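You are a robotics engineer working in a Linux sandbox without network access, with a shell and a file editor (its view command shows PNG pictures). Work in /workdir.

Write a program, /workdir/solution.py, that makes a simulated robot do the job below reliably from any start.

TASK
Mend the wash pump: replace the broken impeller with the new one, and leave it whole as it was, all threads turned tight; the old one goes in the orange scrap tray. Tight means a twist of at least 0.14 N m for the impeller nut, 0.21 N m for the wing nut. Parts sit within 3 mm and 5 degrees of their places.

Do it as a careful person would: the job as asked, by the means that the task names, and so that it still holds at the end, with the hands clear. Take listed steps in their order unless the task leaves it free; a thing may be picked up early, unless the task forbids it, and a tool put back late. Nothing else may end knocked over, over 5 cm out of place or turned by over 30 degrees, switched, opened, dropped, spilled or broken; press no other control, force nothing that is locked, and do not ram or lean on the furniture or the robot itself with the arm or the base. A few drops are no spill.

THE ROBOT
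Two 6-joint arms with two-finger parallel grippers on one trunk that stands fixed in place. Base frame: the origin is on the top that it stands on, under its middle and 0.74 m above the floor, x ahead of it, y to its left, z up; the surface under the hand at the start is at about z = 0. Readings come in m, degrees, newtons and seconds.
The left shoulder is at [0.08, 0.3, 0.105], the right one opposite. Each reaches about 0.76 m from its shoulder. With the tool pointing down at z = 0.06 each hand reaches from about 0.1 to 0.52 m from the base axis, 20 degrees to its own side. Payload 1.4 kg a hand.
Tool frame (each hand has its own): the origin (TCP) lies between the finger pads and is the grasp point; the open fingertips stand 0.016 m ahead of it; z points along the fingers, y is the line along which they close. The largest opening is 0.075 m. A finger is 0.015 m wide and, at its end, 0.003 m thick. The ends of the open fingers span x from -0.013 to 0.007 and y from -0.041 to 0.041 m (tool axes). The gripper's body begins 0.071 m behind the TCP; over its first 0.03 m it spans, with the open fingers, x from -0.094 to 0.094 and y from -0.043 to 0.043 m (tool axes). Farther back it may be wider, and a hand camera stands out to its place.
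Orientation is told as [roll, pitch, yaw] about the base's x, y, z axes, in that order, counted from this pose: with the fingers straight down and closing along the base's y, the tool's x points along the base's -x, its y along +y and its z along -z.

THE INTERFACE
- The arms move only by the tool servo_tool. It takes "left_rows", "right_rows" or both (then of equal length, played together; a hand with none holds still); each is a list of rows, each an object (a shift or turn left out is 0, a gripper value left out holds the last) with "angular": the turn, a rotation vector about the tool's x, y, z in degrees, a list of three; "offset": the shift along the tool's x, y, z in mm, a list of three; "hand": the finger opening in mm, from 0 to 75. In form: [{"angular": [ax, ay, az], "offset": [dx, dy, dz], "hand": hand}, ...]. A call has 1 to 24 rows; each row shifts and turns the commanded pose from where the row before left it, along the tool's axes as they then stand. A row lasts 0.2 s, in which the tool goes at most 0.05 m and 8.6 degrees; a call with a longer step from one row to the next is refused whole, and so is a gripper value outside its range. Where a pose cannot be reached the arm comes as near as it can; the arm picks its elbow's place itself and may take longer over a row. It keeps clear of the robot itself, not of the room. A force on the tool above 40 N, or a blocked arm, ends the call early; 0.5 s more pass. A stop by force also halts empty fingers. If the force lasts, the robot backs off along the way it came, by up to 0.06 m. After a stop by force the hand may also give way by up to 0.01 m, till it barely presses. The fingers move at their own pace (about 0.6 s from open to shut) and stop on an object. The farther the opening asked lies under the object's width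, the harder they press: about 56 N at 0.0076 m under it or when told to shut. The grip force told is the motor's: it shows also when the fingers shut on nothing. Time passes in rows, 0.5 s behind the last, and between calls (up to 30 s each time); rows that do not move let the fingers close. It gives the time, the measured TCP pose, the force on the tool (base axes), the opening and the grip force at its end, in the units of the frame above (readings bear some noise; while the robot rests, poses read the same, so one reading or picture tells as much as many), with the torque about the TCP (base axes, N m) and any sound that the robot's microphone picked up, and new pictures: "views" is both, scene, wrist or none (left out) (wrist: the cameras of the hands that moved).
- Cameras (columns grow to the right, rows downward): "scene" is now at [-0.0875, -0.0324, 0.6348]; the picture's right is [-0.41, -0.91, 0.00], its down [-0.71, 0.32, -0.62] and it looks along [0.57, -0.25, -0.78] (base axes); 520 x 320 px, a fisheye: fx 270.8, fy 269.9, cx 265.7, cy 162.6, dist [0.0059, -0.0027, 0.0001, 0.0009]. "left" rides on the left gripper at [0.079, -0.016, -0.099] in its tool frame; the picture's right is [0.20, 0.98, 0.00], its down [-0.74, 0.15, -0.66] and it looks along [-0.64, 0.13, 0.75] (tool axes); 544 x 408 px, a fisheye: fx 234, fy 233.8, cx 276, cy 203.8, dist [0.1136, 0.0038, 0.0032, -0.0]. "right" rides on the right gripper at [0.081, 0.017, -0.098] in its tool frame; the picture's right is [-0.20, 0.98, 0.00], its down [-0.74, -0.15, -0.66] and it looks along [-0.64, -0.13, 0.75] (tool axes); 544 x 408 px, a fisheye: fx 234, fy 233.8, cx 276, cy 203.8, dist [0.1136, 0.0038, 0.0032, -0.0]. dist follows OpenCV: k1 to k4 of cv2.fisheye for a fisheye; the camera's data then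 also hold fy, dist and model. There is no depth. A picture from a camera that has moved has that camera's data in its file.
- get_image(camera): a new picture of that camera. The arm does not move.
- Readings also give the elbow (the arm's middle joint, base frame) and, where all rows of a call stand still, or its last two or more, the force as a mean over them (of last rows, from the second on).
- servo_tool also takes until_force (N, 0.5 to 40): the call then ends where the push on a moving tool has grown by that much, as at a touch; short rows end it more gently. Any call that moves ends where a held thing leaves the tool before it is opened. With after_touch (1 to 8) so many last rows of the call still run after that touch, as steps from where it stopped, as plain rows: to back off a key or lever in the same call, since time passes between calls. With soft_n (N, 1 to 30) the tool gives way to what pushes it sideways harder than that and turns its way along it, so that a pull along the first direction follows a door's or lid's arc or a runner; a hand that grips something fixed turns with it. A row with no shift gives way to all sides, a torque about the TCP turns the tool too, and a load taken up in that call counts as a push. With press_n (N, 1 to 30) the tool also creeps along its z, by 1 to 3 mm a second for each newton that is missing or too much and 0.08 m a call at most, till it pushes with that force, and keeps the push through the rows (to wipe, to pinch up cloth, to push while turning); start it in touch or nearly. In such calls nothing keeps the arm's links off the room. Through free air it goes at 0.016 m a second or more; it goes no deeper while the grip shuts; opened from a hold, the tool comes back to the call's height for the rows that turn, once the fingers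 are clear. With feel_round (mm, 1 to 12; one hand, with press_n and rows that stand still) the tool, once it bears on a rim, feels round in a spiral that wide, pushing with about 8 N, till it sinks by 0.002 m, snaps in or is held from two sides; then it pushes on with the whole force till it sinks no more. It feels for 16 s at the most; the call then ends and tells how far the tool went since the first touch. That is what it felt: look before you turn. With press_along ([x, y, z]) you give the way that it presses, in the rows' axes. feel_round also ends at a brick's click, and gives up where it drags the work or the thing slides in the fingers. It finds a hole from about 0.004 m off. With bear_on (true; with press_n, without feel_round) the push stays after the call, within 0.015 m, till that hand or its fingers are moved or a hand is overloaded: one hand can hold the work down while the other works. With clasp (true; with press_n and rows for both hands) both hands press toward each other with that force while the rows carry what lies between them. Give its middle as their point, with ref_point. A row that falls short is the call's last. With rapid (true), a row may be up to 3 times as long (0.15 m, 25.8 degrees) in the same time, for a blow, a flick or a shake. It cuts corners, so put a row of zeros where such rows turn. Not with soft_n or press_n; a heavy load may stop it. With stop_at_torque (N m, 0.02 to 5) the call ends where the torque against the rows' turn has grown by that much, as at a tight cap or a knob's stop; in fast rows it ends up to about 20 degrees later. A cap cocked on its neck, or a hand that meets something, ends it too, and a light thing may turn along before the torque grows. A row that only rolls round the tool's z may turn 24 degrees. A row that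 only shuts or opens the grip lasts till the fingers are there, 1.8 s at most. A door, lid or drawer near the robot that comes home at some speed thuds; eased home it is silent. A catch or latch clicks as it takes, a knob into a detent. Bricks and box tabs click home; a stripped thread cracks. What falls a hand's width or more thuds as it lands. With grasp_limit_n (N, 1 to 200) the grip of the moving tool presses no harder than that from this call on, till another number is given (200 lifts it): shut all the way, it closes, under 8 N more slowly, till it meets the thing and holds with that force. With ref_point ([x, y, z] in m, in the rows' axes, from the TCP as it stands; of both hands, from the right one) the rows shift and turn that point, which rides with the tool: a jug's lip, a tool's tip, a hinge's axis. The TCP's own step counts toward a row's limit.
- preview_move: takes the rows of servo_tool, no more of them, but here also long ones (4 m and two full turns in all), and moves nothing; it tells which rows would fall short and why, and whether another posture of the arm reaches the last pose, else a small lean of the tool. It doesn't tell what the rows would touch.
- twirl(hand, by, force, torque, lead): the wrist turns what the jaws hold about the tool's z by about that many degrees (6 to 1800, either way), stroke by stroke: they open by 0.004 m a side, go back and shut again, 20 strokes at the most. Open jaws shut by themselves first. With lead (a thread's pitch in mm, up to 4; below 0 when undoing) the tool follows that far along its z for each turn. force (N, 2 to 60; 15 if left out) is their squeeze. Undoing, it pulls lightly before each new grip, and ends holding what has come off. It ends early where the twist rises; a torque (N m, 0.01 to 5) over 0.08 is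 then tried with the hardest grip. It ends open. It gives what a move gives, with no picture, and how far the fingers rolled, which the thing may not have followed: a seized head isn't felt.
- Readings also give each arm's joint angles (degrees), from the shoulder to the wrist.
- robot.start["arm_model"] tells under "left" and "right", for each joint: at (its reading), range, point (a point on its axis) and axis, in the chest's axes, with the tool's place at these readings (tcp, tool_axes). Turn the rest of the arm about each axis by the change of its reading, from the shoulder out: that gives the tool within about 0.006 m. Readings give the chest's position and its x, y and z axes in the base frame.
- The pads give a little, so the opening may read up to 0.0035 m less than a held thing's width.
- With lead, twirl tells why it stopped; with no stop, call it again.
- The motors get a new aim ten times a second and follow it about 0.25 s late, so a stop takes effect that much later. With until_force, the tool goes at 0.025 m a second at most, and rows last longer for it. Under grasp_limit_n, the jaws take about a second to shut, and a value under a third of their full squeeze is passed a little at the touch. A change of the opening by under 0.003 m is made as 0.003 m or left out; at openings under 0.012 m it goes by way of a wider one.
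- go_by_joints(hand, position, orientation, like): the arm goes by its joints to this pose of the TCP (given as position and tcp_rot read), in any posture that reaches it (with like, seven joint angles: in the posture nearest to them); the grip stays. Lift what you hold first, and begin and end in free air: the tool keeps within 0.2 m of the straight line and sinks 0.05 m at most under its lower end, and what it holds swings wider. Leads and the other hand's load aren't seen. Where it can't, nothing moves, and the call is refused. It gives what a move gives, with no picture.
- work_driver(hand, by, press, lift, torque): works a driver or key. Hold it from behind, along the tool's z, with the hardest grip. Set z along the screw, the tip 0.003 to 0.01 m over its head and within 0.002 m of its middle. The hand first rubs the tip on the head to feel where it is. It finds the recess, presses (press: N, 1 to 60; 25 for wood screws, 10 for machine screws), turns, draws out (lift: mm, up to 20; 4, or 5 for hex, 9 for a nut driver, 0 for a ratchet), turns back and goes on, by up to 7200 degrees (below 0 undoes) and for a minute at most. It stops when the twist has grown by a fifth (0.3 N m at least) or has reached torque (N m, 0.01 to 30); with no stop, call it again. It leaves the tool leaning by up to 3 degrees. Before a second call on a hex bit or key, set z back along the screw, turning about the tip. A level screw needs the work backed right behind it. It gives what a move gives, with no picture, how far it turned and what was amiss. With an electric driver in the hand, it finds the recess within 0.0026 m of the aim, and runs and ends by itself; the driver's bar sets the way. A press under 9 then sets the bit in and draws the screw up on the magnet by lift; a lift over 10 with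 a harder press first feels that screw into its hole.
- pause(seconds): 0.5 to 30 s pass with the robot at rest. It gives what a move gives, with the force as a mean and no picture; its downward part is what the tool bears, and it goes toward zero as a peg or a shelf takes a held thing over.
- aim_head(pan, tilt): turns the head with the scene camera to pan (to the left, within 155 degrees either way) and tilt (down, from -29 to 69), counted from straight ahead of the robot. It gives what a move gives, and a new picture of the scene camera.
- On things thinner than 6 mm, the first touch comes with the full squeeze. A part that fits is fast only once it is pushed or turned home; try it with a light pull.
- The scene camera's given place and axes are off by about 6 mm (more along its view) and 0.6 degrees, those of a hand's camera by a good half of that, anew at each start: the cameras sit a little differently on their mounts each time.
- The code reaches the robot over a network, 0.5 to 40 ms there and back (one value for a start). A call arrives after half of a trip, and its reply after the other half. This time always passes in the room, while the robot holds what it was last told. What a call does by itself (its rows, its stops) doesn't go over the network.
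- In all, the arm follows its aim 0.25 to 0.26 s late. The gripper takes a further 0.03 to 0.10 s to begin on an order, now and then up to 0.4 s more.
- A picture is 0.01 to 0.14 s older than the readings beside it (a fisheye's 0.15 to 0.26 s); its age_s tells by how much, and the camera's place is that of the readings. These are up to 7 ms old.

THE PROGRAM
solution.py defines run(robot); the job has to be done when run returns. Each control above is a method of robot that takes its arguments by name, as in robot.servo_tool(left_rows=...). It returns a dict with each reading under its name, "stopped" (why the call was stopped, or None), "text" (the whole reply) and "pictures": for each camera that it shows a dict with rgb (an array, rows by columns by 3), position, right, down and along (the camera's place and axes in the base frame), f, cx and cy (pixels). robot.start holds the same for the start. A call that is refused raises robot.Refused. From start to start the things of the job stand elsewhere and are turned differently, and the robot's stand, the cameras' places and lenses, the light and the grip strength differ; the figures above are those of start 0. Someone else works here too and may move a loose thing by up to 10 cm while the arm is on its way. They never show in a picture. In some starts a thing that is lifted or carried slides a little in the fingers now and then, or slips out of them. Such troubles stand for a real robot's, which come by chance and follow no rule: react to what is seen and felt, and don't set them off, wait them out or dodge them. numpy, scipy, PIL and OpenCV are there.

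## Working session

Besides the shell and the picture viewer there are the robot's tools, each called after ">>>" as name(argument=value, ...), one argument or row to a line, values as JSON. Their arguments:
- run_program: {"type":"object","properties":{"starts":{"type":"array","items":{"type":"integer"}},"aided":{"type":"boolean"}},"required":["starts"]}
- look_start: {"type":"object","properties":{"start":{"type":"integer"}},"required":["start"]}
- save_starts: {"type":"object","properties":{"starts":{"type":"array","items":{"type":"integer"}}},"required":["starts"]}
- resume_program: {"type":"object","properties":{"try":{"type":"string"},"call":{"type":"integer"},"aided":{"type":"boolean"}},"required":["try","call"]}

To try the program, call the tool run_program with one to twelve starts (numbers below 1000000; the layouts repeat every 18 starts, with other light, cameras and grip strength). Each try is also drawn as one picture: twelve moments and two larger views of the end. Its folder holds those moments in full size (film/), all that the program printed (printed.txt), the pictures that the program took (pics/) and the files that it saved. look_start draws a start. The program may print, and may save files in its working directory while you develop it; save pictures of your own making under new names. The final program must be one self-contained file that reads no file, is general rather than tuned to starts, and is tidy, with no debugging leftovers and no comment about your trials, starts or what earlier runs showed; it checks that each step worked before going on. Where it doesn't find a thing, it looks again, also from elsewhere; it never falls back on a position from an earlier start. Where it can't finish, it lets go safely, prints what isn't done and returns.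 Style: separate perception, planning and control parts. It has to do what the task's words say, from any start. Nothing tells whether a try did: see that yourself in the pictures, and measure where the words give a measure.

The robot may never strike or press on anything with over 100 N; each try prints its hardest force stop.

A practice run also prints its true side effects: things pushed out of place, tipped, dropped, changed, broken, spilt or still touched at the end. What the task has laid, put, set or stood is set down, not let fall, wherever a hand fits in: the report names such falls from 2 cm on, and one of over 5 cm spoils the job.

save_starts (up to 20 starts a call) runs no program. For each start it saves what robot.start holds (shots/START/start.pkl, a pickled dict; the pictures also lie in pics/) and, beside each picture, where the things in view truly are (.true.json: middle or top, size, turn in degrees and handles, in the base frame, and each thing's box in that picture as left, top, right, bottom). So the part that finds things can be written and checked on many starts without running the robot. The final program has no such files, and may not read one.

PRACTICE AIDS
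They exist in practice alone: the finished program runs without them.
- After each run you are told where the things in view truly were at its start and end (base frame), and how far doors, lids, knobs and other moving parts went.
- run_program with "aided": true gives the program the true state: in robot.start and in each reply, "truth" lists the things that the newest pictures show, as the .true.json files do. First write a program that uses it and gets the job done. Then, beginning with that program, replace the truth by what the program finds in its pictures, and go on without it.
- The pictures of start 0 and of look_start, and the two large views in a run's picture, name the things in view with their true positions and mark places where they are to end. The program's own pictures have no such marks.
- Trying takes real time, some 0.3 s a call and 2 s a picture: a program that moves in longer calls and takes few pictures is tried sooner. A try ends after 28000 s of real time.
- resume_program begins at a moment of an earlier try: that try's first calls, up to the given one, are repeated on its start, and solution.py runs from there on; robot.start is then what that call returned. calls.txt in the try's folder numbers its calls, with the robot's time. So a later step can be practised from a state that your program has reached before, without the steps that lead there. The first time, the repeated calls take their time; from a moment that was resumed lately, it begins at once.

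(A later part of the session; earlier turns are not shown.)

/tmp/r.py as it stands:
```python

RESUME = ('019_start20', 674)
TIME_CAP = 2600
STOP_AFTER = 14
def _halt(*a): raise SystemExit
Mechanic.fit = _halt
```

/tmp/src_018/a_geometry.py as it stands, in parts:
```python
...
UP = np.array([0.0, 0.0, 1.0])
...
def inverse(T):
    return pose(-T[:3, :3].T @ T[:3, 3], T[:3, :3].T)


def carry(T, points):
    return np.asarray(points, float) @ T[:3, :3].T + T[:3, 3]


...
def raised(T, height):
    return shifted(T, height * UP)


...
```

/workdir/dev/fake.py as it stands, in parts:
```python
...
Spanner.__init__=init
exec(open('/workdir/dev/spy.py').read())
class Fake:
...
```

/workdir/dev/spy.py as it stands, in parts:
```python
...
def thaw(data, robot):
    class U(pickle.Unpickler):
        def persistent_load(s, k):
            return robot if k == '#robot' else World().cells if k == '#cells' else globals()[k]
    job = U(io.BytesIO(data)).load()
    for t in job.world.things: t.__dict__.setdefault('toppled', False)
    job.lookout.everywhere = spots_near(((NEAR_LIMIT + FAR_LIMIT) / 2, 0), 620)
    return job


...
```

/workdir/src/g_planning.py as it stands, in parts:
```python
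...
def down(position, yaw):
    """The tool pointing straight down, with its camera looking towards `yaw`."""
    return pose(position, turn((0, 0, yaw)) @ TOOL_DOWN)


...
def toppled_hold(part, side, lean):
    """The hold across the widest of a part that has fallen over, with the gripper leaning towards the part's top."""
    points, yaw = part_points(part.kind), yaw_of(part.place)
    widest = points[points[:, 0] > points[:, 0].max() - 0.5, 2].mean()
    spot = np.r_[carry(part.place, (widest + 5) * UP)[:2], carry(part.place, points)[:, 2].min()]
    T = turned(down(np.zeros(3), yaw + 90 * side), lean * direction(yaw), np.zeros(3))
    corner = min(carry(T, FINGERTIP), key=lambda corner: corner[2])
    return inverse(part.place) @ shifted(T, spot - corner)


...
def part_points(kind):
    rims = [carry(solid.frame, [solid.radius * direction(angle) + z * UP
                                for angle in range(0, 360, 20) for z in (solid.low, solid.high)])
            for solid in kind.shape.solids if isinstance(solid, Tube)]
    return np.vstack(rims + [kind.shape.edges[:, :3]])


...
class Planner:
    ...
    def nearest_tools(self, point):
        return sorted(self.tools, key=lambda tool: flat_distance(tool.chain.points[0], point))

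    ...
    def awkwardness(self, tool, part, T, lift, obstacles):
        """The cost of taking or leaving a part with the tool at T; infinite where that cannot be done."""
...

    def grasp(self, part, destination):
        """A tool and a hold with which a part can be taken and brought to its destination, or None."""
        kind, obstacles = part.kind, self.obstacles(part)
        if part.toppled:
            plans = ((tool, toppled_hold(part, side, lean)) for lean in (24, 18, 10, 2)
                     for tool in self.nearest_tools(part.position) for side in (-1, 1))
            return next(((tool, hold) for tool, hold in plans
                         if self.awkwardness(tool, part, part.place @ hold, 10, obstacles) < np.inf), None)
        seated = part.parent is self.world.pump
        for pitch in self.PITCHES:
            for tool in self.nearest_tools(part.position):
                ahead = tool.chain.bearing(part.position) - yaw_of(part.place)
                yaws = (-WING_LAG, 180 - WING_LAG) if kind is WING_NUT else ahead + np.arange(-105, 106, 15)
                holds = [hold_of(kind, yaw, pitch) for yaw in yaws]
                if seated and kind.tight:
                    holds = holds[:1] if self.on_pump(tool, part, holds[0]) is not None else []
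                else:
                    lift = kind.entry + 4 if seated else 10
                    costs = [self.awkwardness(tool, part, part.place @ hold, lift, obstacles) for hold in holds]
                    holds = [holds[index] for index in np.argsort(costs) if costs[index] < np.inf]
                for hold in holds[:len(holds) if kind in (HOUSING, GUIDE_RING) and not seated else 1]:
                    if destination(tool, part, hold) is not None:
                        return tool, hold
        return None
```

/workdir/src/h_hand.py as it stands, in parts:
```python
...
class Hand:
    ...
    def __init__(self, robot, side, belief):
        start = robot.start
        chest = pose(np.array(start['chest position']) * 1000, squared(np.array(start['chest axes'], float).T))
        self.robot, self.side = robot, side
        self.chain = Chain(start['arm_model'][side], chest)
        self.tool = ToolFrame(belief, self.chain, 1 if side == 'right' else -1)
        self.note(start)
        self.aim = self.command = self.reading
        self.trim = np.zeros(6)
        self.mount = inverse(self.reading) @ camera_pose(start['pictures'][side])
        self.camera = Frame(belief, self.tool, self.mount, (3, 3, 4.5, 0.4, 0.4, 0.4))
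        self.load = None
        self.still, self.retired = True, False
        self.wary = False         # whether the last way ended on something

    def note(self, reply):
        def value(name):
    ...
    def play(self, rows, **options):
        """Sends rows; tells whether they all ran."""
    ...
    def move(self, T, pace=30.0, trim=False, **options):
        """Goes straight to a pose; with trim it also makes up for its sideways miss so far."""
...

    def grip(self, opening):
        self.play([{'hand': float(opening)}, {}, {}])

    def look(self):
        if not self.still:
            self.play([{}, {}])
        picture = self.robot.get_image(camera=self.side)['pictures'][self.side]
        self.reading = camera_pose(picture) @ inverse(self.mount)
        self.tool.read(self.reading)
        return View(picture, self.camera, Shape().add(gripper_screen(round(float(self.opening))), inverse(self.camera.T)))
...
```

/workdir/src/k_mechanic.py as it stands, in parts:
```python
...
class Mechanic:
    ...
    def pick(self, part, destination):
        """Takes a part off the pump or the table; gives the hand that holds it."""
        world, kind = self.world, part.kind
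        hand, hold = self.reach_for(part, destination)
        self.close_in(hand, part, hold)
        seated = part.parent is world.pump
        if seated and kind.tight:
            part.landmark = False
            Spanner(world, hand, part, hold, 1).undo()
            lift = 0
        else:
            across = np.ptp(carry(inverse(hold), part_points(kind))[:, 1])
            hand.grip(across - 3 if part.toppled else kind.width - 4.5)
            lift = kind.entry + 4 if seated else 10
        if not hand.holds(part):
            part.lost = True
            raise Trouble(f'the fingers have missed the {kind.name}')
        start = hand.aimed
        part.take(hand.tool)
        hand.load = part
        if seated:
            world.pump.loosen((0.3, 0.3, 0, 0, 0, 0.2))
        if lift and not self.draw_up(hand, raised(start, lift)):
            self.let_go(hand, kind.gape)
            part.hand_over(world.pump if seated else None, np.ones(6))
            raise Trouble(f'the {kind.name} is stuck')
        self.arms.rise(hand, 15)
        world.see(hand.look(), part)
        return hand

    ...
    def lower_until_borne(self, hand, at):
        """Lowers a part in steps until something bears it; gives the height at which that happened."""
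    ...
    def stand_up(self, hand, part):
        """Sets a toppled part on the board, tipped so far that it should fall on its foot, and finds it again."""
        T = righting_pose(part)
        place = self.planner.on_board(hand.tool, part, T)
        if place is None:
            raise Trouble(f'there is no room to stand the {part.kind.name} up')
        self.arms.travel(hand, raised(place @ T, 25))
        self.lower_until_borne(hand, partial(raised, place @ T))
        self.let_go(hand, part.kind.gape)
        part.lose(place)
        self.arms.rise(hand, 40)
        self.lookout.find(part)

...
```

```bash
cd /workdir; cut -c1-190 runs/022_start20/trace.txt | grep -v "^        twist\|^   felt" | sed -n '9,60p'
```

```text
   search@680 wing nut ok TOPPLED [] [0.67] [] at [266.2 180.2  18. ] yaw 30.3 tilt 90.4 3.3s | true [275. 172.   3.] yaw -151.0 tilt 90
   plan wing nut -> on_pump: right yaw -240 pitch -72 0.0s
#682 [1218] l 19r  p[207.3 512.2 185.4] yaw 55.1 lean 3.4 lag[ 1.7  0.2 -0.4][ 0.2  0.  -0.1] F[-1.  -0.8 -0.4] T[-0.01 -0.02  0.  ] o 75.0 g 0 q4 85
#685 [1228] r 39r [42.0] p[276.2 159.8  63.2] yaw -239.8 lean 17.9 lag[1.  1.4 1.2][ 0.3 -0.2  0.1] F[0.9 2.  0.2] T[0.   0.03 0.03] o 42.0 g 0 q4 77
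   see@686 wing nut ok 0.74 n102 d[2.1 1.  0.3 0.3 0.  0.4] / 0.75 n102 d[ 2.3  0.8 -0.   0.6 -0.2  0.4] col 0.96 sd[1.9 1.9 1.2 1.5 1.  1.2] 0.2s
        at [267.1 180.6  17.9] yaw 30.3 tilt 90.6 | true [275. 172.   3.] yaw -151.0 tilt 90
#687 [1231] r 8r {'until_force': 15} p[276.4 160.1  28.3] yaw -239.9 lean 17.9 lag[1.8 1.5 2.7][ 0.6 -0.4  0.1] F[1.9 4.3 0.2] T[0.04 0.   0.  ] o 42.0 g 0 q4 66
   see@688 wing nut ok 0.62 n102 d[ 0.7 -0.1  0.4  0.4 -0.   0. ] / 0.64 n102 d[ 0.6  0.3  0.7  0.9  0.2 -0.2] col 1.00 sd[0.6 0.9 0.7 0.9 0.6 0.7] 0.1s
        at [267.3 180.6  17.7] yaw 30.3 tilt 91.0 | true [275. 172.   3.] yaw -151.0 tilt 90
#689 [1232] r 4r  p[277.3 160.4  27.4] yaw -239.9 lean 18.5 lag[ 1.1  1.1 -0.1][ 0.1  0.1 -0. ] trim[ 0.8  0.9  0.   0.7 -0.4 -0. ] F[1.8 4.4 3.6] T[-0.1   0.05 -0.01] o 42.0 g 0 q4 64
#690 [1233] r 3r  p[280.  162.3  27.8] yaw -240.0 lean 18.8 lag[-1.7 -0.7 -0.6][-0.4  0.3  0.2] trim[ 1.9  2.  -0.1  0.7 -0.3 -0. ] F[-2.3 -4.3 -0.4] T[-0.04 -0.01 -0.02] o 42.0 g 0 q4 64
#691 [1234] r 3r  p[278.6 163.7  27. ] yaw -239.8 lean 18.9 lag[-0.2 -2.2  0.1][-0.5  0.3 -0.1] trim[ 0.2  1.3 -0.7  0.3  0.   0.2] F[-0.6 -0.8  1.4] T[0.04 0.   0.02] o 42.0 g 0 q4 64
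#692 [1236] r 3r [28.0] p[278.4 163.7  27. ] yaw -239.8 lean 18.9 lag[-0.  -2.2  0.1][-0.5  0.3 -0.1] trim[ 0.2  1.3 -0.7  0.3  0.   0.2] F[1.2 2.5 2.8] T[-0.07  0.09  0.  ] o 30.6 g 22 q4 6
#693 [1237] r 5r {'until_force': 8} p[278.8 163.8  36.3] yaw -239.7 lean 19.2 lag[-0.4 -2.3  0.7][-0.8  0.3 -0.1] trim[ 0.2  1.3 -0.7  0.3  0.   0.2] F[-1.7 -3.8 -1.1] T[ 0.01 -0.03  0.01] o
#694 [1239] r 4r {'until_force': 15} p[279.3 163.1  51.6] yaw -239.8 lean 19.1 lag[-0.9 -1.6  0.5][-0.5  0.1 -0.1] trim[ 0.2  1.3 -0.7  0.3  0.   0.2] F[-2.4 -4.4 -0.8] T[ 0.01 -0.03  0.  ] 
   see@695 wing nut NO 0.42 n81 d[-2.3  0.4 -1.2 -2.2  5.3  1.8] / 0.50 n83 d[-1.7 -1.1 -3.1 -4.7  3.8  0.1] col 1.00 sd[1.4 1.  0.7 2.2 4.5 1.7] 0.2s
        at [269.7 181.5  42.1] yaw 30.3 tilt 90.9 inhand [-12.8  -0.   14.2] | true [275. 175.  31.] yaw -144.0 tilt 88
#698 [1249] r 39r  p[ 367.8 -146.7   60. ] yaw -63.1 lean 38.0 lag[-1.5 -1.  -1.3][-0.2  0.4  0. ] F[-0.6  0.   0.7] T[ 0.05 -0.01  0.02] o 30.6 g 21 q4 65
#699 [1250] r 4r  p[ 366.9 -147.    40.8] yaw -63.1 lean 38.0 lag[-0.7 -0.5 -2. ][-0.1  0.3 -0. ] F[-0.6 -0.1  0.8] T[0.04 0.03 0.01] o 30.6 g 22 q4 61
#700 [1252] r 4r {'until_force': 8} p[ 366.2 -146.3   37.3] yaw -63.2 lean 38.3 lag[ 0.1 -1.2 -2.5][-0.4  0.2  0.1] F[ 0.2 -0.8  2.8] T[-0.05  0.    0.02] o 30.4 g 21 q4 60
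#701 [1253] r 4r {'until_force': 8} p[ 365.6 -145.8   36.5] yaw -63.4 lean 39.0 lag[ 0.7 -1.6 -4.6][-1.  -0.2  0.3] F[-0.8  0.3  3.6] T[-0.04  0.02 -0.01] o 30.4 g 20 q4 60
#702 [1254] r 4r {'until_force': 8} p[ 364.7 -144.1   35.5] yaw -63.5 lean 39.8 lag[ 1.8 -3.3 -6. ][-1.6 -1.   0.4] F[-2.4  0.1  3.8] T[ 0.    0.   -0.06] o 30.4 g 20 q4 60
#703 [1256] r 4r {'until_force': 8} p[ 364.4 -143.9   34.4] yaw -63.5 lean 40.1 lag[ 2.2 -3.5 -7.3][-1.7 -1.3  0.3] F[-1.1  0.2  4.1] T[0.04 0.01 0.03] o 30.1 g 19 q4 60
#704 [1257] r 4r {'until_force': 8} p[ 363.6 -143.4   32.9] yaw -63.6 lean 40.4 lag[ 3.1 -4.  -8.3][-2.  -1.3  0.4] F[-0.1  0.4  4. ] T[-0.02  0.03  0.02] o 30.1 g 19 q4 60
#705 [1258] r 4r {'until_force': 8} p[ 363.3 -143.3   31.9] yaw -63.8 lean 40.6 lag[ 3.4 -4.1 -9.8][-2.2 -1.5  0.5] F[-0.8  0.5  4.5] T[0.03 0.04 0.03] o 29.9 g 19 q4 59
#706 [1260] r 3r [42.0] p[ 365.  -145.4   27.7] yaw -63.4 lean 39.2 lag[ 1.5 -2.1 -5.7][-1.  -0.7  0.3] F[-1.3  0.6  3.6] T[-0.36 -0.1   0.01] o 41.8 g 0 q4 58
#707 [1262] r 6r {'until_force': 15} p[ 366.3 -146.8   61.5] yaw -63.1 lean 38.1 lag[-0.1 -0.6  0.4][-0.1 -0.1  0.1] F[ 0.5 -0.1 -1. ] T[ 0.04 -0.04 -0.01] o 42.0 g 0 q4 65
#709 [1267] r 16r [75.0] p[ 355.6 -148.8  128.5] yaw 26.4 lean 0.1 lag[ 0.5 -0.8  1.5][ 0.  -0.1  0.5] F[ 0.6 -0.2 -0.7] T[ 0.02 -0.03 -0.02] o 75.0 g 0 q4 77
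   search@710 wing nut ok TOPPLED [] [0.75] [0.73] at [ 366.6 -146.6   20.3] yaw -139.7 tilt 94.0 12.4s | true [ 365. -137.    3.] yaw 40.0 tilt 90
#712 [1282] r 7r [75.0] p[ 357.6 -151.7  100. ] yaw 61.3 lean 0.4 lag[0.1 0.6 0.1][ 0.1 -0.3  0.3] F[2.4 1.4 0.5] T[-0.03 -0.01 -0.03] o 75.0 g 0 q4 70
   search@713 wing nut ok TOPPLED [] [0.73] [0.6] at [ 367.9 -145.3   17.7] yaw -139.5 tilt 86.7 2.2s | true [ 365. -137.    3.] yaw 40.0 tilt 90
   plan wing nut -> on_pump: right yaw -49 pitch -77 0.0s
#715 [1289] r 18r [42.0] p[ 353.3 -130.2   63.5] yaw -49.1 lean 9.8 lag[ 1.5 -0.7  0.3][ 0.1 -0.4 -0.4] F[2.2 1.5 0.3] T[-0.01  0.05  0.03] o 42.0 g 0 q4 59
   see@716 wing nut ok 0.65 n103 d[-0.7 -0.1 -0.2  1.5  0.4  3.1] / 0.67 n103 d[-0.5 -0.2 -0.6  2.6  0.2  3.5] col 0.83 sd[1.  1.8 0.8 1.8 0.8 3.7] 0.2s
        at [ 368.3 -145.1   17.8] yaw -138.9 tilt 88.2 | true [ 365. -137.    3.] yaw 40.0 tilt 90
#717 [1292] r 8r {'until_force': 15} p[ 354.6 -131.1   30.1] yaw -49.5 lean 11.7 lag[ 0.8  1.  -0.3][-0.2 -0.2 -0.1] F[-0.4 -0.8  0.4] T[0.   0.04 0.02] o 42.0 g 0 q4 55
   see@718 wing nut ok 0.52 n102 d[ 0.8 -1.6  0.1  0.3 -0.1  0.2] / 0.66 n102 d[ 0.9 -1.7 -0.1  2.7 -0.1  1.1] col 0.88 sd[0.6 0.7 0.5 1.1 0.6 0.9] 0.1s
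        at [ 368.2 -145.3   15.9] yaw -139.0 tilt 90.7 | true [ 365. -137.    3.] yaw 40.0 tilt 90
#719 [1293] r 5r  p[ 354.2 -130.7   28.2] yaw -49.4 lean 13.2 lag[ 1.1  1.3 -4. ][-1.  -1.2 -1.3] trim[ 0.7  0.9  0.  -0.1 -0.1 -0.1] F[ 7.  -9.8 11.2] T[1.89 1.27 0.11] o 42.0 g 0 q4 56
#720 [1294] r 3r  p[ 353.1 -130.6   27.7] yaw -49.5 lean 13.6 lag[ 2.3  1.1 -3.5][-0.6 -1.2 -1.2] trim[ 1.8  2.2 -4.  -1.1 -1.3 -1.4] F[ 10.5 -18.5  20.7] T[3.51 2.21 0.29] o 42.0 g 0 q4 56
#721 [1296] r 3r  p[ 352.4 -130.5   27.1] yaw -49.4 lean 13.7 lag[ 3.   1.  -2.7][-0.2 -1.7 -1.3] trim[ 4.1  3.2 -6.  -1.5 -1.5 -1.5] F[  9.2 -20.4  23. ] T[3.88 2.29 0.37] o 42.0 g 0 q4 57
#722 [1297] r 3r [27.4] p[ 352.  -130.1   27.2] yaw -49.4 lean 13.8 lag[ 3.4  0.6 -2.8][-0.2 -1.7 -1.3] trim[ 4.1  3.2 -6.  -1.5 -1.5 -1.5] F[ 11.2 -21.   23.6] T[4.01 2.5  0.31] o 27.1 g 0 
!!!!!! TROUBLE <run_path>.Trouble: the fingers have missed the wing nut
#723 [1298] r 3r [43.1] p[ 351.9 -130.3   27.1] yaw -49.6 lean 13.7 lag[ 3.5  0.8 -2.7][-0.3 -1.8 -1.2] trim[ 4.1  3.2 -6.  -1.5 -1.5 -1.5] F[ 11.3 -20.1  23.7] T[3.87 2.43 0.25] o 42.9 g 0 
#724 [1301] r 8r {'until_force': 15} p[ 361.2 -128.5   67. ] yaw -52.2 lean 17.1 lag[-5.5 -1.6  6.9][1.8 1.6 1.4] trim[ 4.1  3.2 -6.  -1.5 -1.5 -1.5] F[ 0.8  0.8 -0.9] T[-0.04 -0.05  0.  ] o
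#726 [1305] r 13r [75.0] p[ 359.2 -150.2  130.2] yaw 26.3 lean 0.4 lag[ 0.1  0.4 -0.3][0.2 0.3 0.4] F[-2.9 -1.  -1.1] T[ 0.02  0.   -0.03] o 75.0 g 0 q4 77
   search@727 wing nut ok TOPPLED [] [0.71] [0.71] at [ 367.8 -150.1   20. ] yaw -124.4 tilt 95.4 12.8s | true [ 363. -141.    3.] yaw 56.0 tilt 90
#729 [1321] r 7r [75.0] p[ 358.2 -155.6   99.7] yaw 60.6 lean 0.1 lag[0.5 1.2 0.4][ 0.  -0.1  0.4] F[ 0.3  0.  -0.2] T[ 0.01 -0.01 -0.02] o 75.0 g 0 q4 70
   search@730 wing nut ok TOPPLED [] [0.7] [] at [ 367.9 -148.2   17.1] yaw -123.5 tilt 88.0 2.3s | true [ 363. -141.    3.] yaw 56.0 tilt 90
   plan wing nut -> on_pump: left yaw -34 pitch -70 0.0s
#732 [1329] r 22r  p[ 207.3 -514.4  186.3] yaw -54.8 lean 3.0 lag[ 1.7  1.9 -1.2][-0.  -0.2 -0.2] F[ 0.6 -1.5  1.2] T[-0.01  0.   -0.01] o 75.0 g 0 q4 84
#735 [1339] l 37r [42.0] p[ 349.  -136.5   64.9] yaw -33.6 lean 18.2 lag[ 0.3  0.1 -1.4][0.3 0.  0.1] F[-2.   3.2 -0.7] T[-0.03 -0.07  0.  ] o 42.0 g 0 q4 74
```

```bash
cd /workdir && cut -c1-190 runs/022_start20/trace.txt | grep -v "^        twist\|^   felt" | sed -n '61,90p'; cat > /tmp/e6.py <<'EOF'
import sys; sys.path.insert(0,'/tmp'); from ed import sub
f='/workdir/src/k_mechanic.py'
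sub(f,'''        self.lower_until_borne(hand, partial(raised, place @ T))
''','''        hand.move(raised(place @ T, 2), 5, until_force=8)
''')
f='/workdir/src/g_planning.py'
sub(f,'''            plans = ((tool, toppled_hold(part, side, lean)) for lean in (24, 18, 10, 2)
                     for tool in self.nearest_tools(part.position) for side in (-1, 1))
            return next(((tool, hold) for tool, hold in plans
                         if self.awkwardness(tool, part, part.place @ hold, 10, obstacles) < np.inf), None)
''','''            return self.toppled_grasp(part, obstacles)
''')
sub(f,'''    def grasp(self, part, destination):
''','''    def toppled_grasp(self, part, obstacles):
        """The more the gripper leans in taking a toppled part, the nearer to upright it can set it down."""
        plans = [(tool, toppled_hold(part, side, lean), lean)
                 for tool in self.tools for side in (-1, 1) for lean in (26, 18, 10, 2)]
        costs = [self.awkwardness(tool, part, part.place @ hold, 10, obstacles) - lean / 5 for tool, hold, lean in plans]
        return plans[np.argmin(costs)][:2] if min(costs) < np.inf else None

    def grasp(self, part, destination):
''')
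EOF
python3 /tmp/e6.py; ./mk.sh dev/spy.py /tmp/r.py
```

```text
   see@736 wing nut ok 0.55 n101 d[-1.4 -0.1 -0.2  1.3  0.1  4.2] / 0.59 n104 d[-1.8  1.   0.4  2.9  0.2  4.1] col 0.96 sd[1.2 1.9 1.  1.4 0.7 4. ] 0.2s
        at [ 368.2 -147.8   17.6] yaw -123.3 tilt 89.3 | true [ 363. -141.    3.] yaw 56.0 tilt 90
#737 [1341] l 8r {'until_force': 15} p[ 348.6 -133.2   28.6] yaw -33.7 lean 19.4 lag[ 1.4 -1.7  1.5][-0.6  0.1 -0.1] F[ 2.3 -4.6  0.2] T[ 0.05 -0.02  0.02] o 42.0 g 0 q4 55
   see@738 wing nut ok 0.54 n99 d[-0.7  0.  -0.3  0.7  0.1 -0.2] / 0.57 n99 d[-0.5  0.  -1.   2.2 -0.2 -0.2] col 1.00 sd[0.6 1.  0.8 1.  0.6 1. ] 0.1s
        at [ 368.2 -147.8   17.8] yaw -123.3 tilt 89.9 | true [ 363. -141.    3.] yaw 56.0 tilt 90
#739 [1343] l 4r  p[ 350.3 -135.4   27.6] yaw -34.0 lean 20.0 lag[-0.4  0.2 -0.6][ 0.1 -0.6 -0.1] trim[ 0.9 -1.2  0.  -0.4  0.1 -0.1] F[ 2.2 -3.6  3.8] T[ 0.11 -0.01  0.05] o 42.0 g 0 q4 54
#740 [1344] l 3r  p[ 349.  -135.7   27.2] yaw -34.2 lean 20.5 lag[ 1.   0.6 -0.2][ 0.2 -0.1  0.1] trim[ 0.5 -1.  -0.6 -0.3 -0.4 -0.2] F[ 1.7 -3.7  3.9] T[0.11 0.02 0.  ] o 42.0 g 0 q4 53
#741 [1345] l 3r  p[ 349.3 -135.5   27.2] yaw -34.2 lean 20.5 lag[ 0.7  0.4 -0.2][ 0.2 -0.1  0.1] trim[ 1.5 -0.3 -0.9 -0.1 -0.5 -0.1] F[ 1.8 -3.5  3.9] T[0.11 0.01 0.02] o 42.0 g 0 q4 53
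#742 [1346] l 3r [27.5] p[ 350.5 -134.6   26.7] yaw -34.1 lean 20.6 lag[-0.5 -0.5  0.2][0.1 0.3 0. ] trim[ 1.5 -0.3 -0.9 -0.1 -0.5 -0.1] F[ 1.5 -2.4  3.2] T[ 0.02  0.03 -0.02] o 27.5 g 2 q4 
!!!!!! TROUBLE <run_path>.Trouble: the fingers have missed the wing nut
#743 [1348] l 3r [43.5] p[ 351.5 -135.6   27.7] yaw -34.1 lean 20.7 lag[-1.5  0.4 -0.8][ 0.2  0.3 -0. ] trim[ 1.5 -0.3 -0.9 -0.1 -0.5 -0.1] F[-1.8  2.7 -0.1] T[ 0.   -0.03  0.  ] o 43.3 g 0 
#744 [1350] l 8r {'until_force': 15} p[ 352.1 -135.3   76.9] yaw -34.0 lean 20.9 lag[-2.   0.2  0. ][ 0.4  0.4 -0.1] trim[ 1.5 -0.3 -0.9 -0.1 -0.5 -0.1] F[-2.6  4.5 -1.1] T[-0.03 -0.02  0.01
#747 [1360] l 35r  p[210.3 513.2 184.9] yaw 55.2 lean 3.6 lag[-1.6 -0.6  0.1][-0.3 -0.2 -0.2] F[1.1 2.2 1. ] T[-0.02  0.01 -0.02] o 43.3 g 0 q4 85
#749 [1365] r 21r [75.0] p[ 357.7 -151.8  132.1] yaw 26.3 lean 0.2 lag[ 1.5 -0.5 -2.1][-0.2 -0.1 -0. ] F[0.2 0.4 0.4] T[0.02 0.02 0.  ] o 75.0 g 0 q4 78
   search@750 wing nut ok TOPPLED [] [0.65] [0.71] at [ 368.4 -149.4   19.6] yaw -122.5 tilt 95.3 12.7s | true [ 364. -142.    3.] yaw 58.0 tilt 90
#752 [1381] r 7r [75.0] p[ 358.6 -154.7   99.5] yaw 60.6 lean 0.4 lag[0.9 1.  0.7][ 0.1 -0.4  0.4] F[2.4 1.3 0.9] T[ 0.02  0.03 -0.02] o 75.0 g 0 q4 70
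   search@753 wing nut ok TOPPLED [] [0.71] [0.61, 0.57] at [ 368.2 -148.4   17.3] yaw -122.1 tilt 88.7 2.6s | true [ 364. -142.    3.] yaw 58.0 tilt 90
   plan wing nut -> on_pump: left yaw -32 pitch -71 0.0s
#755 [1389] r 22r  p[ 209.7 -514.8  183.9] yaw -54.5 lean 2.9 lag[-0.8  2.2  1.2][-0.  -0.2 -0.5] F[ 1.2 -1.6  1.1] T[-0.01 -0.01  0.03] o 75.0 g 0 q4 83
!!!!!! TROUBLE <run_path>.Trouble: there is no clear way for the left arm
#756 [1396] l 3r [59.3] p[210.3 512.8 185. ] yaw 55.1 lean 3.5 lag[-1.6 -0.2  0. ][-0.2 -0.1 -0.1] F[-0.1 -0.1 -0.1] T[-0.01  0.01 -0.04] o 59.4 g 0 q4 85
#757 [1397] l 3r {'until_force': 15} p[210.3 512.8 185. ] yaw 55.1 lean 3.5 lag[-1.6 -0.2  0.1][-0.2 -0.1 -0.1] F[-0.   0.1 -0.3] T[0.02 0.01 0.02] o 59.4 g 0 q4 85
   plan wing nut -> on_pump: left yaw -32 pitch -71 0.0s
!!!!!! TROUBLE <run_path>.Trouble: there is no clear way for the left arm
#758 [1403] l 3r [75.0] p[210.  512.7 185.2] yaw 55.2 lean 3.3 lag[-1.3 -0.1 -0.1][ 0.  -0.1 -0.2] F[-0.9 -1.4 -1.3] T[ 0.02 -0.01  0.01] o 75.0 g 0 q4 85
#759 [1404] l 3r {'until_force': 15} p[210.  512.7 185.2] yaw 55.2 lean 3.4 lag[-1.3 -0.1 -0.1][-0.1 -0.1 -0.2] F[-0.7 -1.5 -1.4] T[ 0.05 -0.01  0.01] o 75.0 g 0 q4 85
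====== step 14 take the hands away at call 759 t 1404 cpu 88
#761 [1406] l 3r  p[209.2 512.8 184.9] yaw 55.3 lean 3.2 lag[-0.3 -0.3  0.1][ 0.1 -0.2 -0.3] F[0.1 0.3 0.8] T[ 0.01  0.03 -0.01] o 75.0 g 0 q4 85
====== end t 1406 calls 761 cpu 88
2417 solution.py
```

>>> resume_program(
  try="019_start20",
  call=674,
  aided=true,
)

```text
start 20: the program ran to its end; ended at 1395 s after 91 calls; force stops 0; side effects: none; picture: runs/023_start20/film.png
truly, at the start (base frame, m): new impeller middle [0.289, -0.155, 0.015], turned 44.0 degrees; guide ring middle [0.26, 0.0, 0.091], turned -90.0 degrees; pump housing middle [0.253, 0.0, 0.104], turned -90.0 degrees; wing nut middle [0.32, 0.0, 0.12], turned -90.0 degrees; wing nut middle [0.226, 0.049, 0.12], turned -90.0 degrees; wing nut middle [0.226, -0.049, 0.12], turned -90.0 degrees; scrap top [0.25, -0.31, 0.012], turned -90.0 degrees; orange scrap tray middle [0.25, -0.31, 0.019], turned -90.0 degrees; teal t-shirt middle [0.311, -0.567, 0.032], its own corners (two of the hem, then the upper outer ends) [[0.315, -0.646, 0.001], [0.307, -0.574, 0.001], [0.409, -0.518, 0.001], [0.234, -0.622, 0.001]], the middle of its top edge [0.333, -0.483, 0.005], 21% lying open; wash pump motor middle [0.26, 0.0, 0.065], turned -90.0 degrees; green parts board middle [0.27, 0.0, 0.004], turned -90.0 degrees; pump leaflet middle [0.6, -0.013, 0.133], turned -89.0 degrees
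truly, at the end (base frame, m): guide ring middle [0.259, 0.0, 0.091], turned -41.0 degrees; pump housing middle [0.253, 0.0, 0.104], turned -90.0 degrees; wing nut middle [0.35, 0.11, 0.018], turned -24.0 degrees; wing nut middle [0.375, 0.174, 0.015], turned -120.0 degrees; wing nut middle [0.225, -0.049, 0.12], turned 129.0 degrees; broken impeller middle [0.251, -0.311, 0.019], turned 148.0 degrees; scrap top [0.25, -0.311, 0.012], turned -90.0 degrees; teal t-shirt middle [0.311, -0.567, 0.032], its own corners (two of the hem, then the upper outer ends) [[0.315, -0.646, 0.001], [0.307, -0.574, 0.001], [0.409, -0.518, 0.001], [0.234, -0.622, 0.001]], the middle of its top edge [0.333, -0.483, 0.005], 21% lying open; orange scrap tray middle [0.25, -0.311, 0.019], turned -90.0 degrees
Trying to fit the wing nut: the fingers have missed the wing nut.
Trying to fit the wing nut: the fingers have missed the wing nut.
Trying to fit the wing nut: the fingers have missed the wing nut.
Trying to fit the wing nut: the fingers have missed the wing nut.
Not done: fit the wing nut; fit the wing nut; check the scrap tray; take the hands away.
t 1395 calls 765 cpu 103
```

```bash
cd /workdir; cut -c1-190 runs/023_start20/trace.txt | grep -v "^        twist\|^   felt" | sed -n '9,60p'
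```

```text
   search@680 wing nut ok TOPPLED [] [0.67] [0.59] at [266.4 179.8  17.9] yaw 30.1 tilt 89.7 3.2s | true [275. 172.   3.] yaw -151.0 tilt 90
   plan wing nut -> on_pump: left yaw -60 pitch 88 0.1s
#682 [1216] l 11r [42.0] p[270.9 169.4  64.7] yaw -59.4 lean 2.0 lag[ 1.2  0.6 -1.3][ 0.1 -0.2 -0.5] F[-0.1  0.3  0.6] T[-0.01 -0.01  0.01] o 42.0 g 0 q4 62
   see@683 wing nut ok 0.69 n79 d[ 2.1 -1.4  0.2 -0.6  0.2  0.8] / 0.72 n79 d[ 1.2  0.9 -1.1 -0.1 -0.3 -0.4] col 1.00 sd[1.7 1.8 1.  1.7 1.  1.2] 0.2s
        at [267.8 180.1  16. ] yaw 30.4 tilt 89.1 | true [275. 172.   3.] yaw -151.0 tilt 90
#684 [1218] l 8r {'until_force': 15} p[272.4 169.8  29.1] yaw -59.7 lean 1.8 lag[ 1.   0.6 -1. ][-0.  -0.4  0.3] F[-0.2  0.5  1.1] T[ 0.02  0.01 -0.02] o 42.0 g 0 q4 53
   see@685 wing nut ok 0.70 n79 d[-0.1 -0.1 -0.2  0.1 -0.2 -0.1] / 0.70 n79 d[ 0.  -0.3 -0.2  0.3 -0.5 -0.2] col 1.00 sd[0.6 1.  0.7 1.  0.6 0.8] 0.1s
        at [267.8 180.2  15.9] yaw 30.2 tilt 89.2 | true [275. 172.   3.] yaw -151.0 tilt 90
#686 [1220] l 4r  p[272.7 170.8  24.9] yaw -59.4 lean 1.5 lag[ 0.6 -0.3 -0. ][ 0.2 -0.  -0.2] trim[ 0.6  1.   0.   0.  -0.2  0.2] F[0.  0.4 1.1] T[0.02 0.02 0.  ] o 42.0 g 0 q4 52
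#687 [1221] l 3r  p[273.3 171.   24.7] yaw -59.4 lean 1.9 lag[ 0.1 -0.4  0.3][-0.2 -0.1 -0.2] trim[ 1.2  0.6 -0.   0.2 -0.2  0.1] F[-2.   1.7 -0.3] T[ 0.    0.01 -0.02] o 42.0 g 0 q4 52
#688 [1222] l 3r [28.1] p[273.7 171.1  24.7] yaw -59.5 lean 1.9 lag[-0.3 -0.5  0.3][-0.2  0.1 -0.1] trim[ 1.2  0.6 -0.   0.2 -0.2  0.1] F[ 0.   0.3 -0.1] T[0.   0.01 0.  ] o 27.9 g 0 q4 52
!!!!!! TROUBLE <run_path>.Trouble: the fingers have missed the wing nut
#689 [1224] l 3r [43.9] p[273.7 171.2  24.6] yaw -59.5 lean 1.9 lag[-0.3 -0.6  0.4][-0.2  0.1 -0.1] trim[ 1.2  0.6 -0.   0.2 -0.2  0.1] F[0.1 0.3 0.2] T[ 0.03 -0.01  0.  ] o 44.0 g 0 q4 52
#690 [1226] l 8r {'until_force': 15} p[273.9 171.7  74.3] yaw -59.3 lean 2.0 lag[-0.6 -1.1  0.6][-0.2  0.1 -0.3] trim[ 1.2  0.6 -0.   0.2 -0.2  0.1] F[ 0.4  0.  -1.1] T[ 0.02 -0.02 -0.01] o 
#692 [1229] l 7r [75.0] p[259.7 185.3 129.5] yaw -30.4 lean 0.3 lag[-0.6 -0.   0.5][-0.2  0.2  0.4] F[ 0.1 -0.  -0.7] T[ 0.01 -0.02  0.  ] o 75.0 g 0 q4 75
   search@693 wing nut ok TOPPLED [] [0.66] [] at [266.5 179.   16.7] yaw 31.5 tilt 89.4 15.5s | true [274. 170.   3.] yaw -150.0 tilt 90
#695 [1248] l 7r [75.0] p[257.  184.  100.1] yaw 4.1 lean 0.2 lag[ 0.9  0.1 -0.1][-0.1 -0.2  0.6] F[ 1.8 -0.9  0.2] T[ 0.03 -0.03 -0.04] o 75.0 g 0 q4 69
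   search@696 wing nut ok TOPPLED [] [0.66] [] at [266.2 178.6  18.1] yaw 30.1 tilt 89.6 2.9s | true [274. 170.   3.] yaw -150.0 tilt 90
   plan wing nut -> on_pump: left yaw -60 pitch 88 0.1s
#698 [1254] l 11r [42.0] p[270.9 168.9  62.5] yaw -59.4 lean 2.0 lag[ 1.1 -0.   1.1][ 0.1 -0.2 -0.5] F[-0.9  1.3  0.1] T[-0.02 -0.02 -0.01] o 42.0 g 0 q4 61
   see@699 wing nut ok 0.68 n78 d[ 1.2 -1.3 -0.4 -0.3 -0.1  0.5] / 0.69 n78 d[ 1.3 -1.1 -0.5 -0.1 -0.5  0.5] col 1.00 sd[1.7 1.7 1.  1.6 1.  1.2] 0.2s
        at [267.  179.1  16.6] yaw 30.0 tilt 89.2 | true [274. 170.   3.] yaw -150.0 tilt 90
#700 [1257] l 8r {'until_force': 15} p[273.  169.1  28.9] yaw -59.9 lean 1.7 lag[-0.5  0.4 -0.3][ 0.1 -0.   0. ] F[0.2 0.5 1.1] T[ 0.01  0.05 -0.02] o 42.0 g 0 q4 53
   see@701 wing nut ok 0.70 n79 d[ 0.2 -0.3 -0.1  0.   0.  -0. ] / 0.70 n78 d[ 0.2 -0.2 -0.2  0.2 -0.1 -0.4] col 1.00 sd[0.6 1.  0.7 0.9 0.6 0.9] 0.1s
        at [267.1 179.1  16.3] yaw 30.1 tilt 89.2 | true [274. 170.   3.] yaw -150.0 tilt 90
#702 [1258] l 4r  p[272.  169.3  26.4] yaw -59.9 lean 1.6 lag[ 0.7  0.2 -1.1][ 0.1 -0.   0.1] trim[-0.7  0.5  0.   0.1  0.1  0. ] F[0.2 0.7 0.8] T[ 0.    0.02 -0.02] o 42.0 g 0 q4 53
#703 [1259] l 3r  p[272.2 169.9  25.1] yaw -59.8 lean 1.6 lag[ 0.5 -0.4  0.2][ 0.1 -0.  -0. ] trim[ 0.   0.7 -1.1  0.2  0.   0.1] F[-0.3  0.   0.9] T[0. 0. 0.] o 42.0 g 0 q4 52
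#704 [1260] l 3r  p[272.3 169.7  25.1] yaw -59.8 lean 1.7 lag[ 0.4 -0.2  0.2][-0.  -0.1 -0. ] trim[ 0.5  0.3 -0.9  0.2  0.   0. ] F[-1.2  1.1 -0. ] T[ 0.01 -0.01  0.02] o 42.0 g 0 q4 52
#705 [1262] l 3r [28.1] p[273.2 170.1  25.1] yaw -59.7 lean 1.8 lag[-0.5 -0.6  0.2][-0.1  0.  -0.1] trim[ 0.5  0.3 -0.9  0.2  0.   0. ] F[-1.3  1.1 -0.1] T[ 0.02  0.   -0.02] o 27.9 g 0 q4 5
!!!!!! TROUBLE <run_path>.Trouble: the fingers have missed the wing nut
#706 [1263] l 3r [43.9] p[273.2 170.   25.2] yaw -59.7 lean 1.8 lag[-0.5 -0.5  0.1][-0.1  0.  -0.1] trim[ 0.5  0.3 -0.9  0.2  0.   0. ] F[-0.5  0.5 -0.2] T[ 0.03  0.03 -0.02] o 44.0 g 0 q4 5
#707 [1266] l 8r {'until_force': 15} p[272.6 170.4  73. ] yaw -59.7 lean 1.8 lag[-0.  -0.8  2.3][-0.1  0.  -0.1] trim[ 0.5  0.3 -0.9  0.2  0.   0. ] F[ 0.4 -0.5 -0.6] T[-0.01 -0.02 -0.02] o 
#709 [1269] l 7r [75.0] p[258.9 183.9 130.3] yaw -30.5 lean 0.3 lag[-0.5  0.4 -0.3][-0.2 -0.2  0.2] F[ 0.2  0.2 -0.3] T[-0.01 -0.02  0.  ] o 75.0 g 0 q4 75
   search@710 wing nut ok TOPPLED [] [0.74] [0.74] at [262.3 174.8  15.6] yaw 28.7 tilt 87.8 15.0s | true [269. 165.   3.] yaw -150.0 tilt 90
#712 [1287] l 7r [75.0] p[253.2 179.8 100.4] yaw 2.9 lean 0.3 lag[ 0.7  0.3 -0.4][-0.2 -0.3  0.3] F[ 0.9 -0.6  0.8] T[0.   0.04 0.  ] o 75.0 g 0 q4 69
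   search@713 wing nut ok TOPPLED [] [] [0.71] at [261.1 174.1  18.2] yaw 31.5 tilt 86.4 3.3s | true [269. 165.   3.] yaw -150.0 tilt 90
   plan wing nut -> on_pump: left yaw -59 pitch 84 0.1s
#715 [1294] l 11r [42.0] p[265.3 163.8  64.1] yaw -58.1 lean 1.9 lag[ 1.1  0.5 -0.4][ 0.1  0.1 -0.4] F[-0.7  0.6  0.1] T[-0.03  0.03  0.01] o 42.0 g 0 q4 62
   see@716 wing nut ok 0.67 n81 d[-0.2 -0.5 -0.8  1.1 -0.2 -2. ] / 0.69 n81 d[-0.3 -0.7 -0.7  1.5 -0.3 -2.6] col 1.00 sd[0.8 1.7 0.8 1.6 0.9 3.4] 0.2s
        at [260.6 174.5  17.7] yaw 31.1 tilt 87.5 | true [269. 165.   3.] yaw -150.0 tilt 90
#717 [1296] l 8r {'until_force': 15} p[265.9 165.   29.7] yaw -58.2 lean 3.5 lag[ 0.2 -0.3 -0.2][ 0.   0.1 -0.1] F[-0.4 -0.   1.1] T[0.03 0.04 0.05] o 42.0 g 0 q4 55
   see@718 wing nut ok 0.54 n81 d[ 0.6 -1.2 -0.2  0.2  0.   0.3] / 0.58 n81 d[ 0.6 -1.2 -0.3  0.8  0.4  0.5] col 1.00 sd[0.5 1.  0.6 0.9 0.6 1.4] 0.2s
        at [261.2 174.7  16.9] yaw 31.1 tilt 87.7 | true [269. 165.   3.] yaw -150.0 tilt 90
#719 [1298] l 4r  p[266.2 164.9  25.6] yaw -58.3 lean 3.6 lag[ 0.6 -0.   0.1][ 0.2  0.  -0. ] trim[-0.2  0.3  0.   0.1  0.2 -0.1] F[ 0.3 -0.3  0.8] T[ 0.02 -0.01  0.  ] o 42.0 g 0 q4 55
#720 [1299] l 3r  p[266.5 164.7  25.6] yaw -58.2 lean 3.9 lag[0.3 0.2 0.1][-0.  -0.2 -0. ] trim[ 0.4  0.3  0.1  0.2  0.2 -0.1] F[-1.6  1.3 -0.2] T[0.01 0.   0.01] o 42.0 g 0 q4 55
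#721 [1300] l 3r [27.2] p[265.8 164.8  25.4] yaw -58.2 lean 4.2 lag[1.  0.1 0.4][ 0.  -0.5 -0. ] trim[ 0.4  0.3  0.1  0.2  0.2 -0.1] F[-1.4  1.   0.6] T[0.   0.02 0.02] o 27.1 g 0 q4 55
!!!!!! TROUBLE <run_path>.Trouble: the fingers have missed the wing nut
#722 [1301] l 3r [43.1] p[266.4 164.9  25.6] yaw -58.1 lean 3.9 lag[ 0.4 -0.   0.1][-0.1 -0.2 -0.1] trim[ 0.4  0.3  0.1  0.2  0.2 -0.1] F[ 0.7 -0.5  0.2] T[0.02 0.01 0.  ] o 42.9 g 0 q4 55
#723 [1304] l 8r {'until_force': 15} p[267.1 164.3  73.9] yaw -58.1 lean 4.0 lag[-0.3  0.6  1.8][-0.2 -0.2 -0.1] trim[ 0.4  0.3  0.1  0.2  0.2 -0.1] F[ 0.   0.1 -1.2] T[ 0.    0.01 -0.01] o 
#725 [1307] l 6r [75.0] p[253.1 180.2 128.7] yaw -32.4 lean 0.2 lag[-0.3 -0.2  1.3][ 0.  -0.2  0.4] F[ 0.1 -0.3 -1.2] T[ 0.01  0.   -0.05] o 75.0 g 0 q4 75
   search@726 wing nut ok TOPPLED [] [0.75] [0.75] at [265.3 172.9  16.6] yaw 20.0 tilt 89.4 15.2s | true [272. 163.   3.] yaw -160.0 tilt 90
#728 [1325] l 7r [75.0] p[257.1 178.9 100.5] yaw 2.9 lean 0.1 lag[-0.3 -0.7 -0.5][-0.  -0.1  0.3] F[ 0.7 -0.5  0.6] T[0.   0.02 0.02] o 75.0 g 0 q4 69
```

```bash
cd /workdir && cat > /tmp/e7.py <<'EOF'
import sys; sys.path.insert(0,'/tmp'); from ed import sub
f='/workdir/src/k_mechanic.py'
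sub(f,'''        else:
            across = np.ptp(carry(inverse(hold), part_points(kind))[:, 1])
            hand.grip(across - 3 if part.toppled else kind.width - 4.5)
            lift''','''        else:
            hand.pinch() if part.toppled else hand.grip(kind.width - 4.5)
            lift''')
sub(f,'''        hand.move(raised(place @ T, 2), 5, until_force=8)''','''        hand.move(raised(place @ T, 3), 5, until_force=8)''')
f='/workdir/src/h_hand.py'
sub(f,'''    def grip(self, opening):
        self.play([{'hand': float(opening)}, {}, {}])
''','''    def grip(self, opening):
        options, self.gentle = {'grasp_limit_n': 200} if self.gentle else {}, False
        self.play([{'hand': float(opening)}, {}, {}], **options)

    def pinch(self):
        """Shuts lightly on whatever is between the fingers."""
        self.gentle = True
        self.play([{'hand': 0.0}, {}, {}, {}], grasp_limit_n=16)
''')
sub(f,'''        self.wary = False         # whether the last way ended on something
''','''        self.wary = False         # whether the last way ended on something
        self.gentle = False       # whether the grip's force is limited
''')
f='/workdir/src/g_planning.py'
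sub(f,'''(widest + 5) * UP)[:2], carry(part.place, points)[:, 2].min()]''','''(widest + 3) * UP)[:2], carry(part.place, points)[:, 2].min() - 1]''')
sub(f,'''- lean / 5 for''','''- lean / 3 for''')
f='/workdir/dev/spy.py'
sub(f,'''    job.lookout.everywhere =''','''    for h in job.arms.hands: h.__dict__.setdefault('gentle', False)
    job.lookout.everywhere =''')
EOF
python3 /tmp/e7.py; ./mk.sh dev/spy.py /tmp/r.py
```

```text
2424 solution.py
```

>>> resume_program(
  try="019_start20",
  call=674,
  aided=true,
)

```text
start 20: the program ran to its end; ended at 1272 s after 35 calls; force stops 0; side effects: wp wing1 is still touched; picture: runs/024_start20/film.png
truly, at the start (base frame, m): new impeller middle [0.289, -0.155, 0.015], turned 44.0 degrees; guide ring middle [0.26, 0.0, 0.091], turned -90.0 degrees; pump housing middle [0.253, 0.0, 0.104], turned -90.0 degrees; wing nut middle [0.32, 0.0, 0.12], turned -90.0 degrees; wing nut middle [0.226, 0.049, 0.12], turned -90.0 degrees; wing nut middle [0.226, -0.049, 0.12], turned -90.0 degrees; scrap top [0.25, -0.31, 0.012], turned -90.0 degrees; orange scrap tray middle [0.25, -0.31, 0.019], turned -90.0 degrees; teal t-shirt middle [0.311, -0.567, 0.032], its own corners (two of the hem, then the upper outer ends) [[0.315, -0.646, 0.001], [0.307, -0.574, 0.001], [0.409, -0.518, 0.001], [0.234, -0.622, 0.001]], the middle of its top edge [0.333, -0.483, 0.005], 21% lying open; wash pump motor middle [0.26, 0.0, 0.065], turned -90.0 degrees; green parts board middle [0.27, 0.0, 0.004], turned -90.0 degrees; pump leaflet middle [0.6, -0.013, 0.133], turned -89.0 degrees
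truly, at the end (base frame, m): guide ring middle [0.259, 0.0, 0.091], turned -41.0 degrees; pump housing middle [0.253, 0.0, 0.104], turned -90.0 degrees; wing nut middle [0.268, 0.186, 0.042], turned 120.0 degrees; wing nut middle [0.225, -0.049, 0.12], turned 129.0 degrees; broken impeller middle [0.251, -0.311, 0.019], turned 148.0 degrees; scrap top [0.25, -0.311, 0.012], turned -90.0 degrees; wash pump motor middle [0.26, 0.0, 0.065], turned -90.0 degrees; teal t-shirt middle [0.311, -0.567, 0.032], its own corners (two of the hem, then the upper outer ends) [[0.315, -0.646, 0.001], [0.307, -0.574, 0.001], [0.409, -0.518, 0.001], [0.234, -0.622, 0.001]], the middle of its top edge [0.333, -0.483, 0.005], 21% lying open; green parts board middle [0.27, 0.0, 0.004], turned -90.0 degrees; orange scrap tray middle [0.25, -0.311, 0.019], turned -90.0 degrees; pump leaflet middle [0.6, -0.013, 0.133], turned -89.0 degrees
Trying to fit the wing nut: the fingers have missed the wing nut.
stopped on purpose
t 1272 calls 709 cpu 50
```

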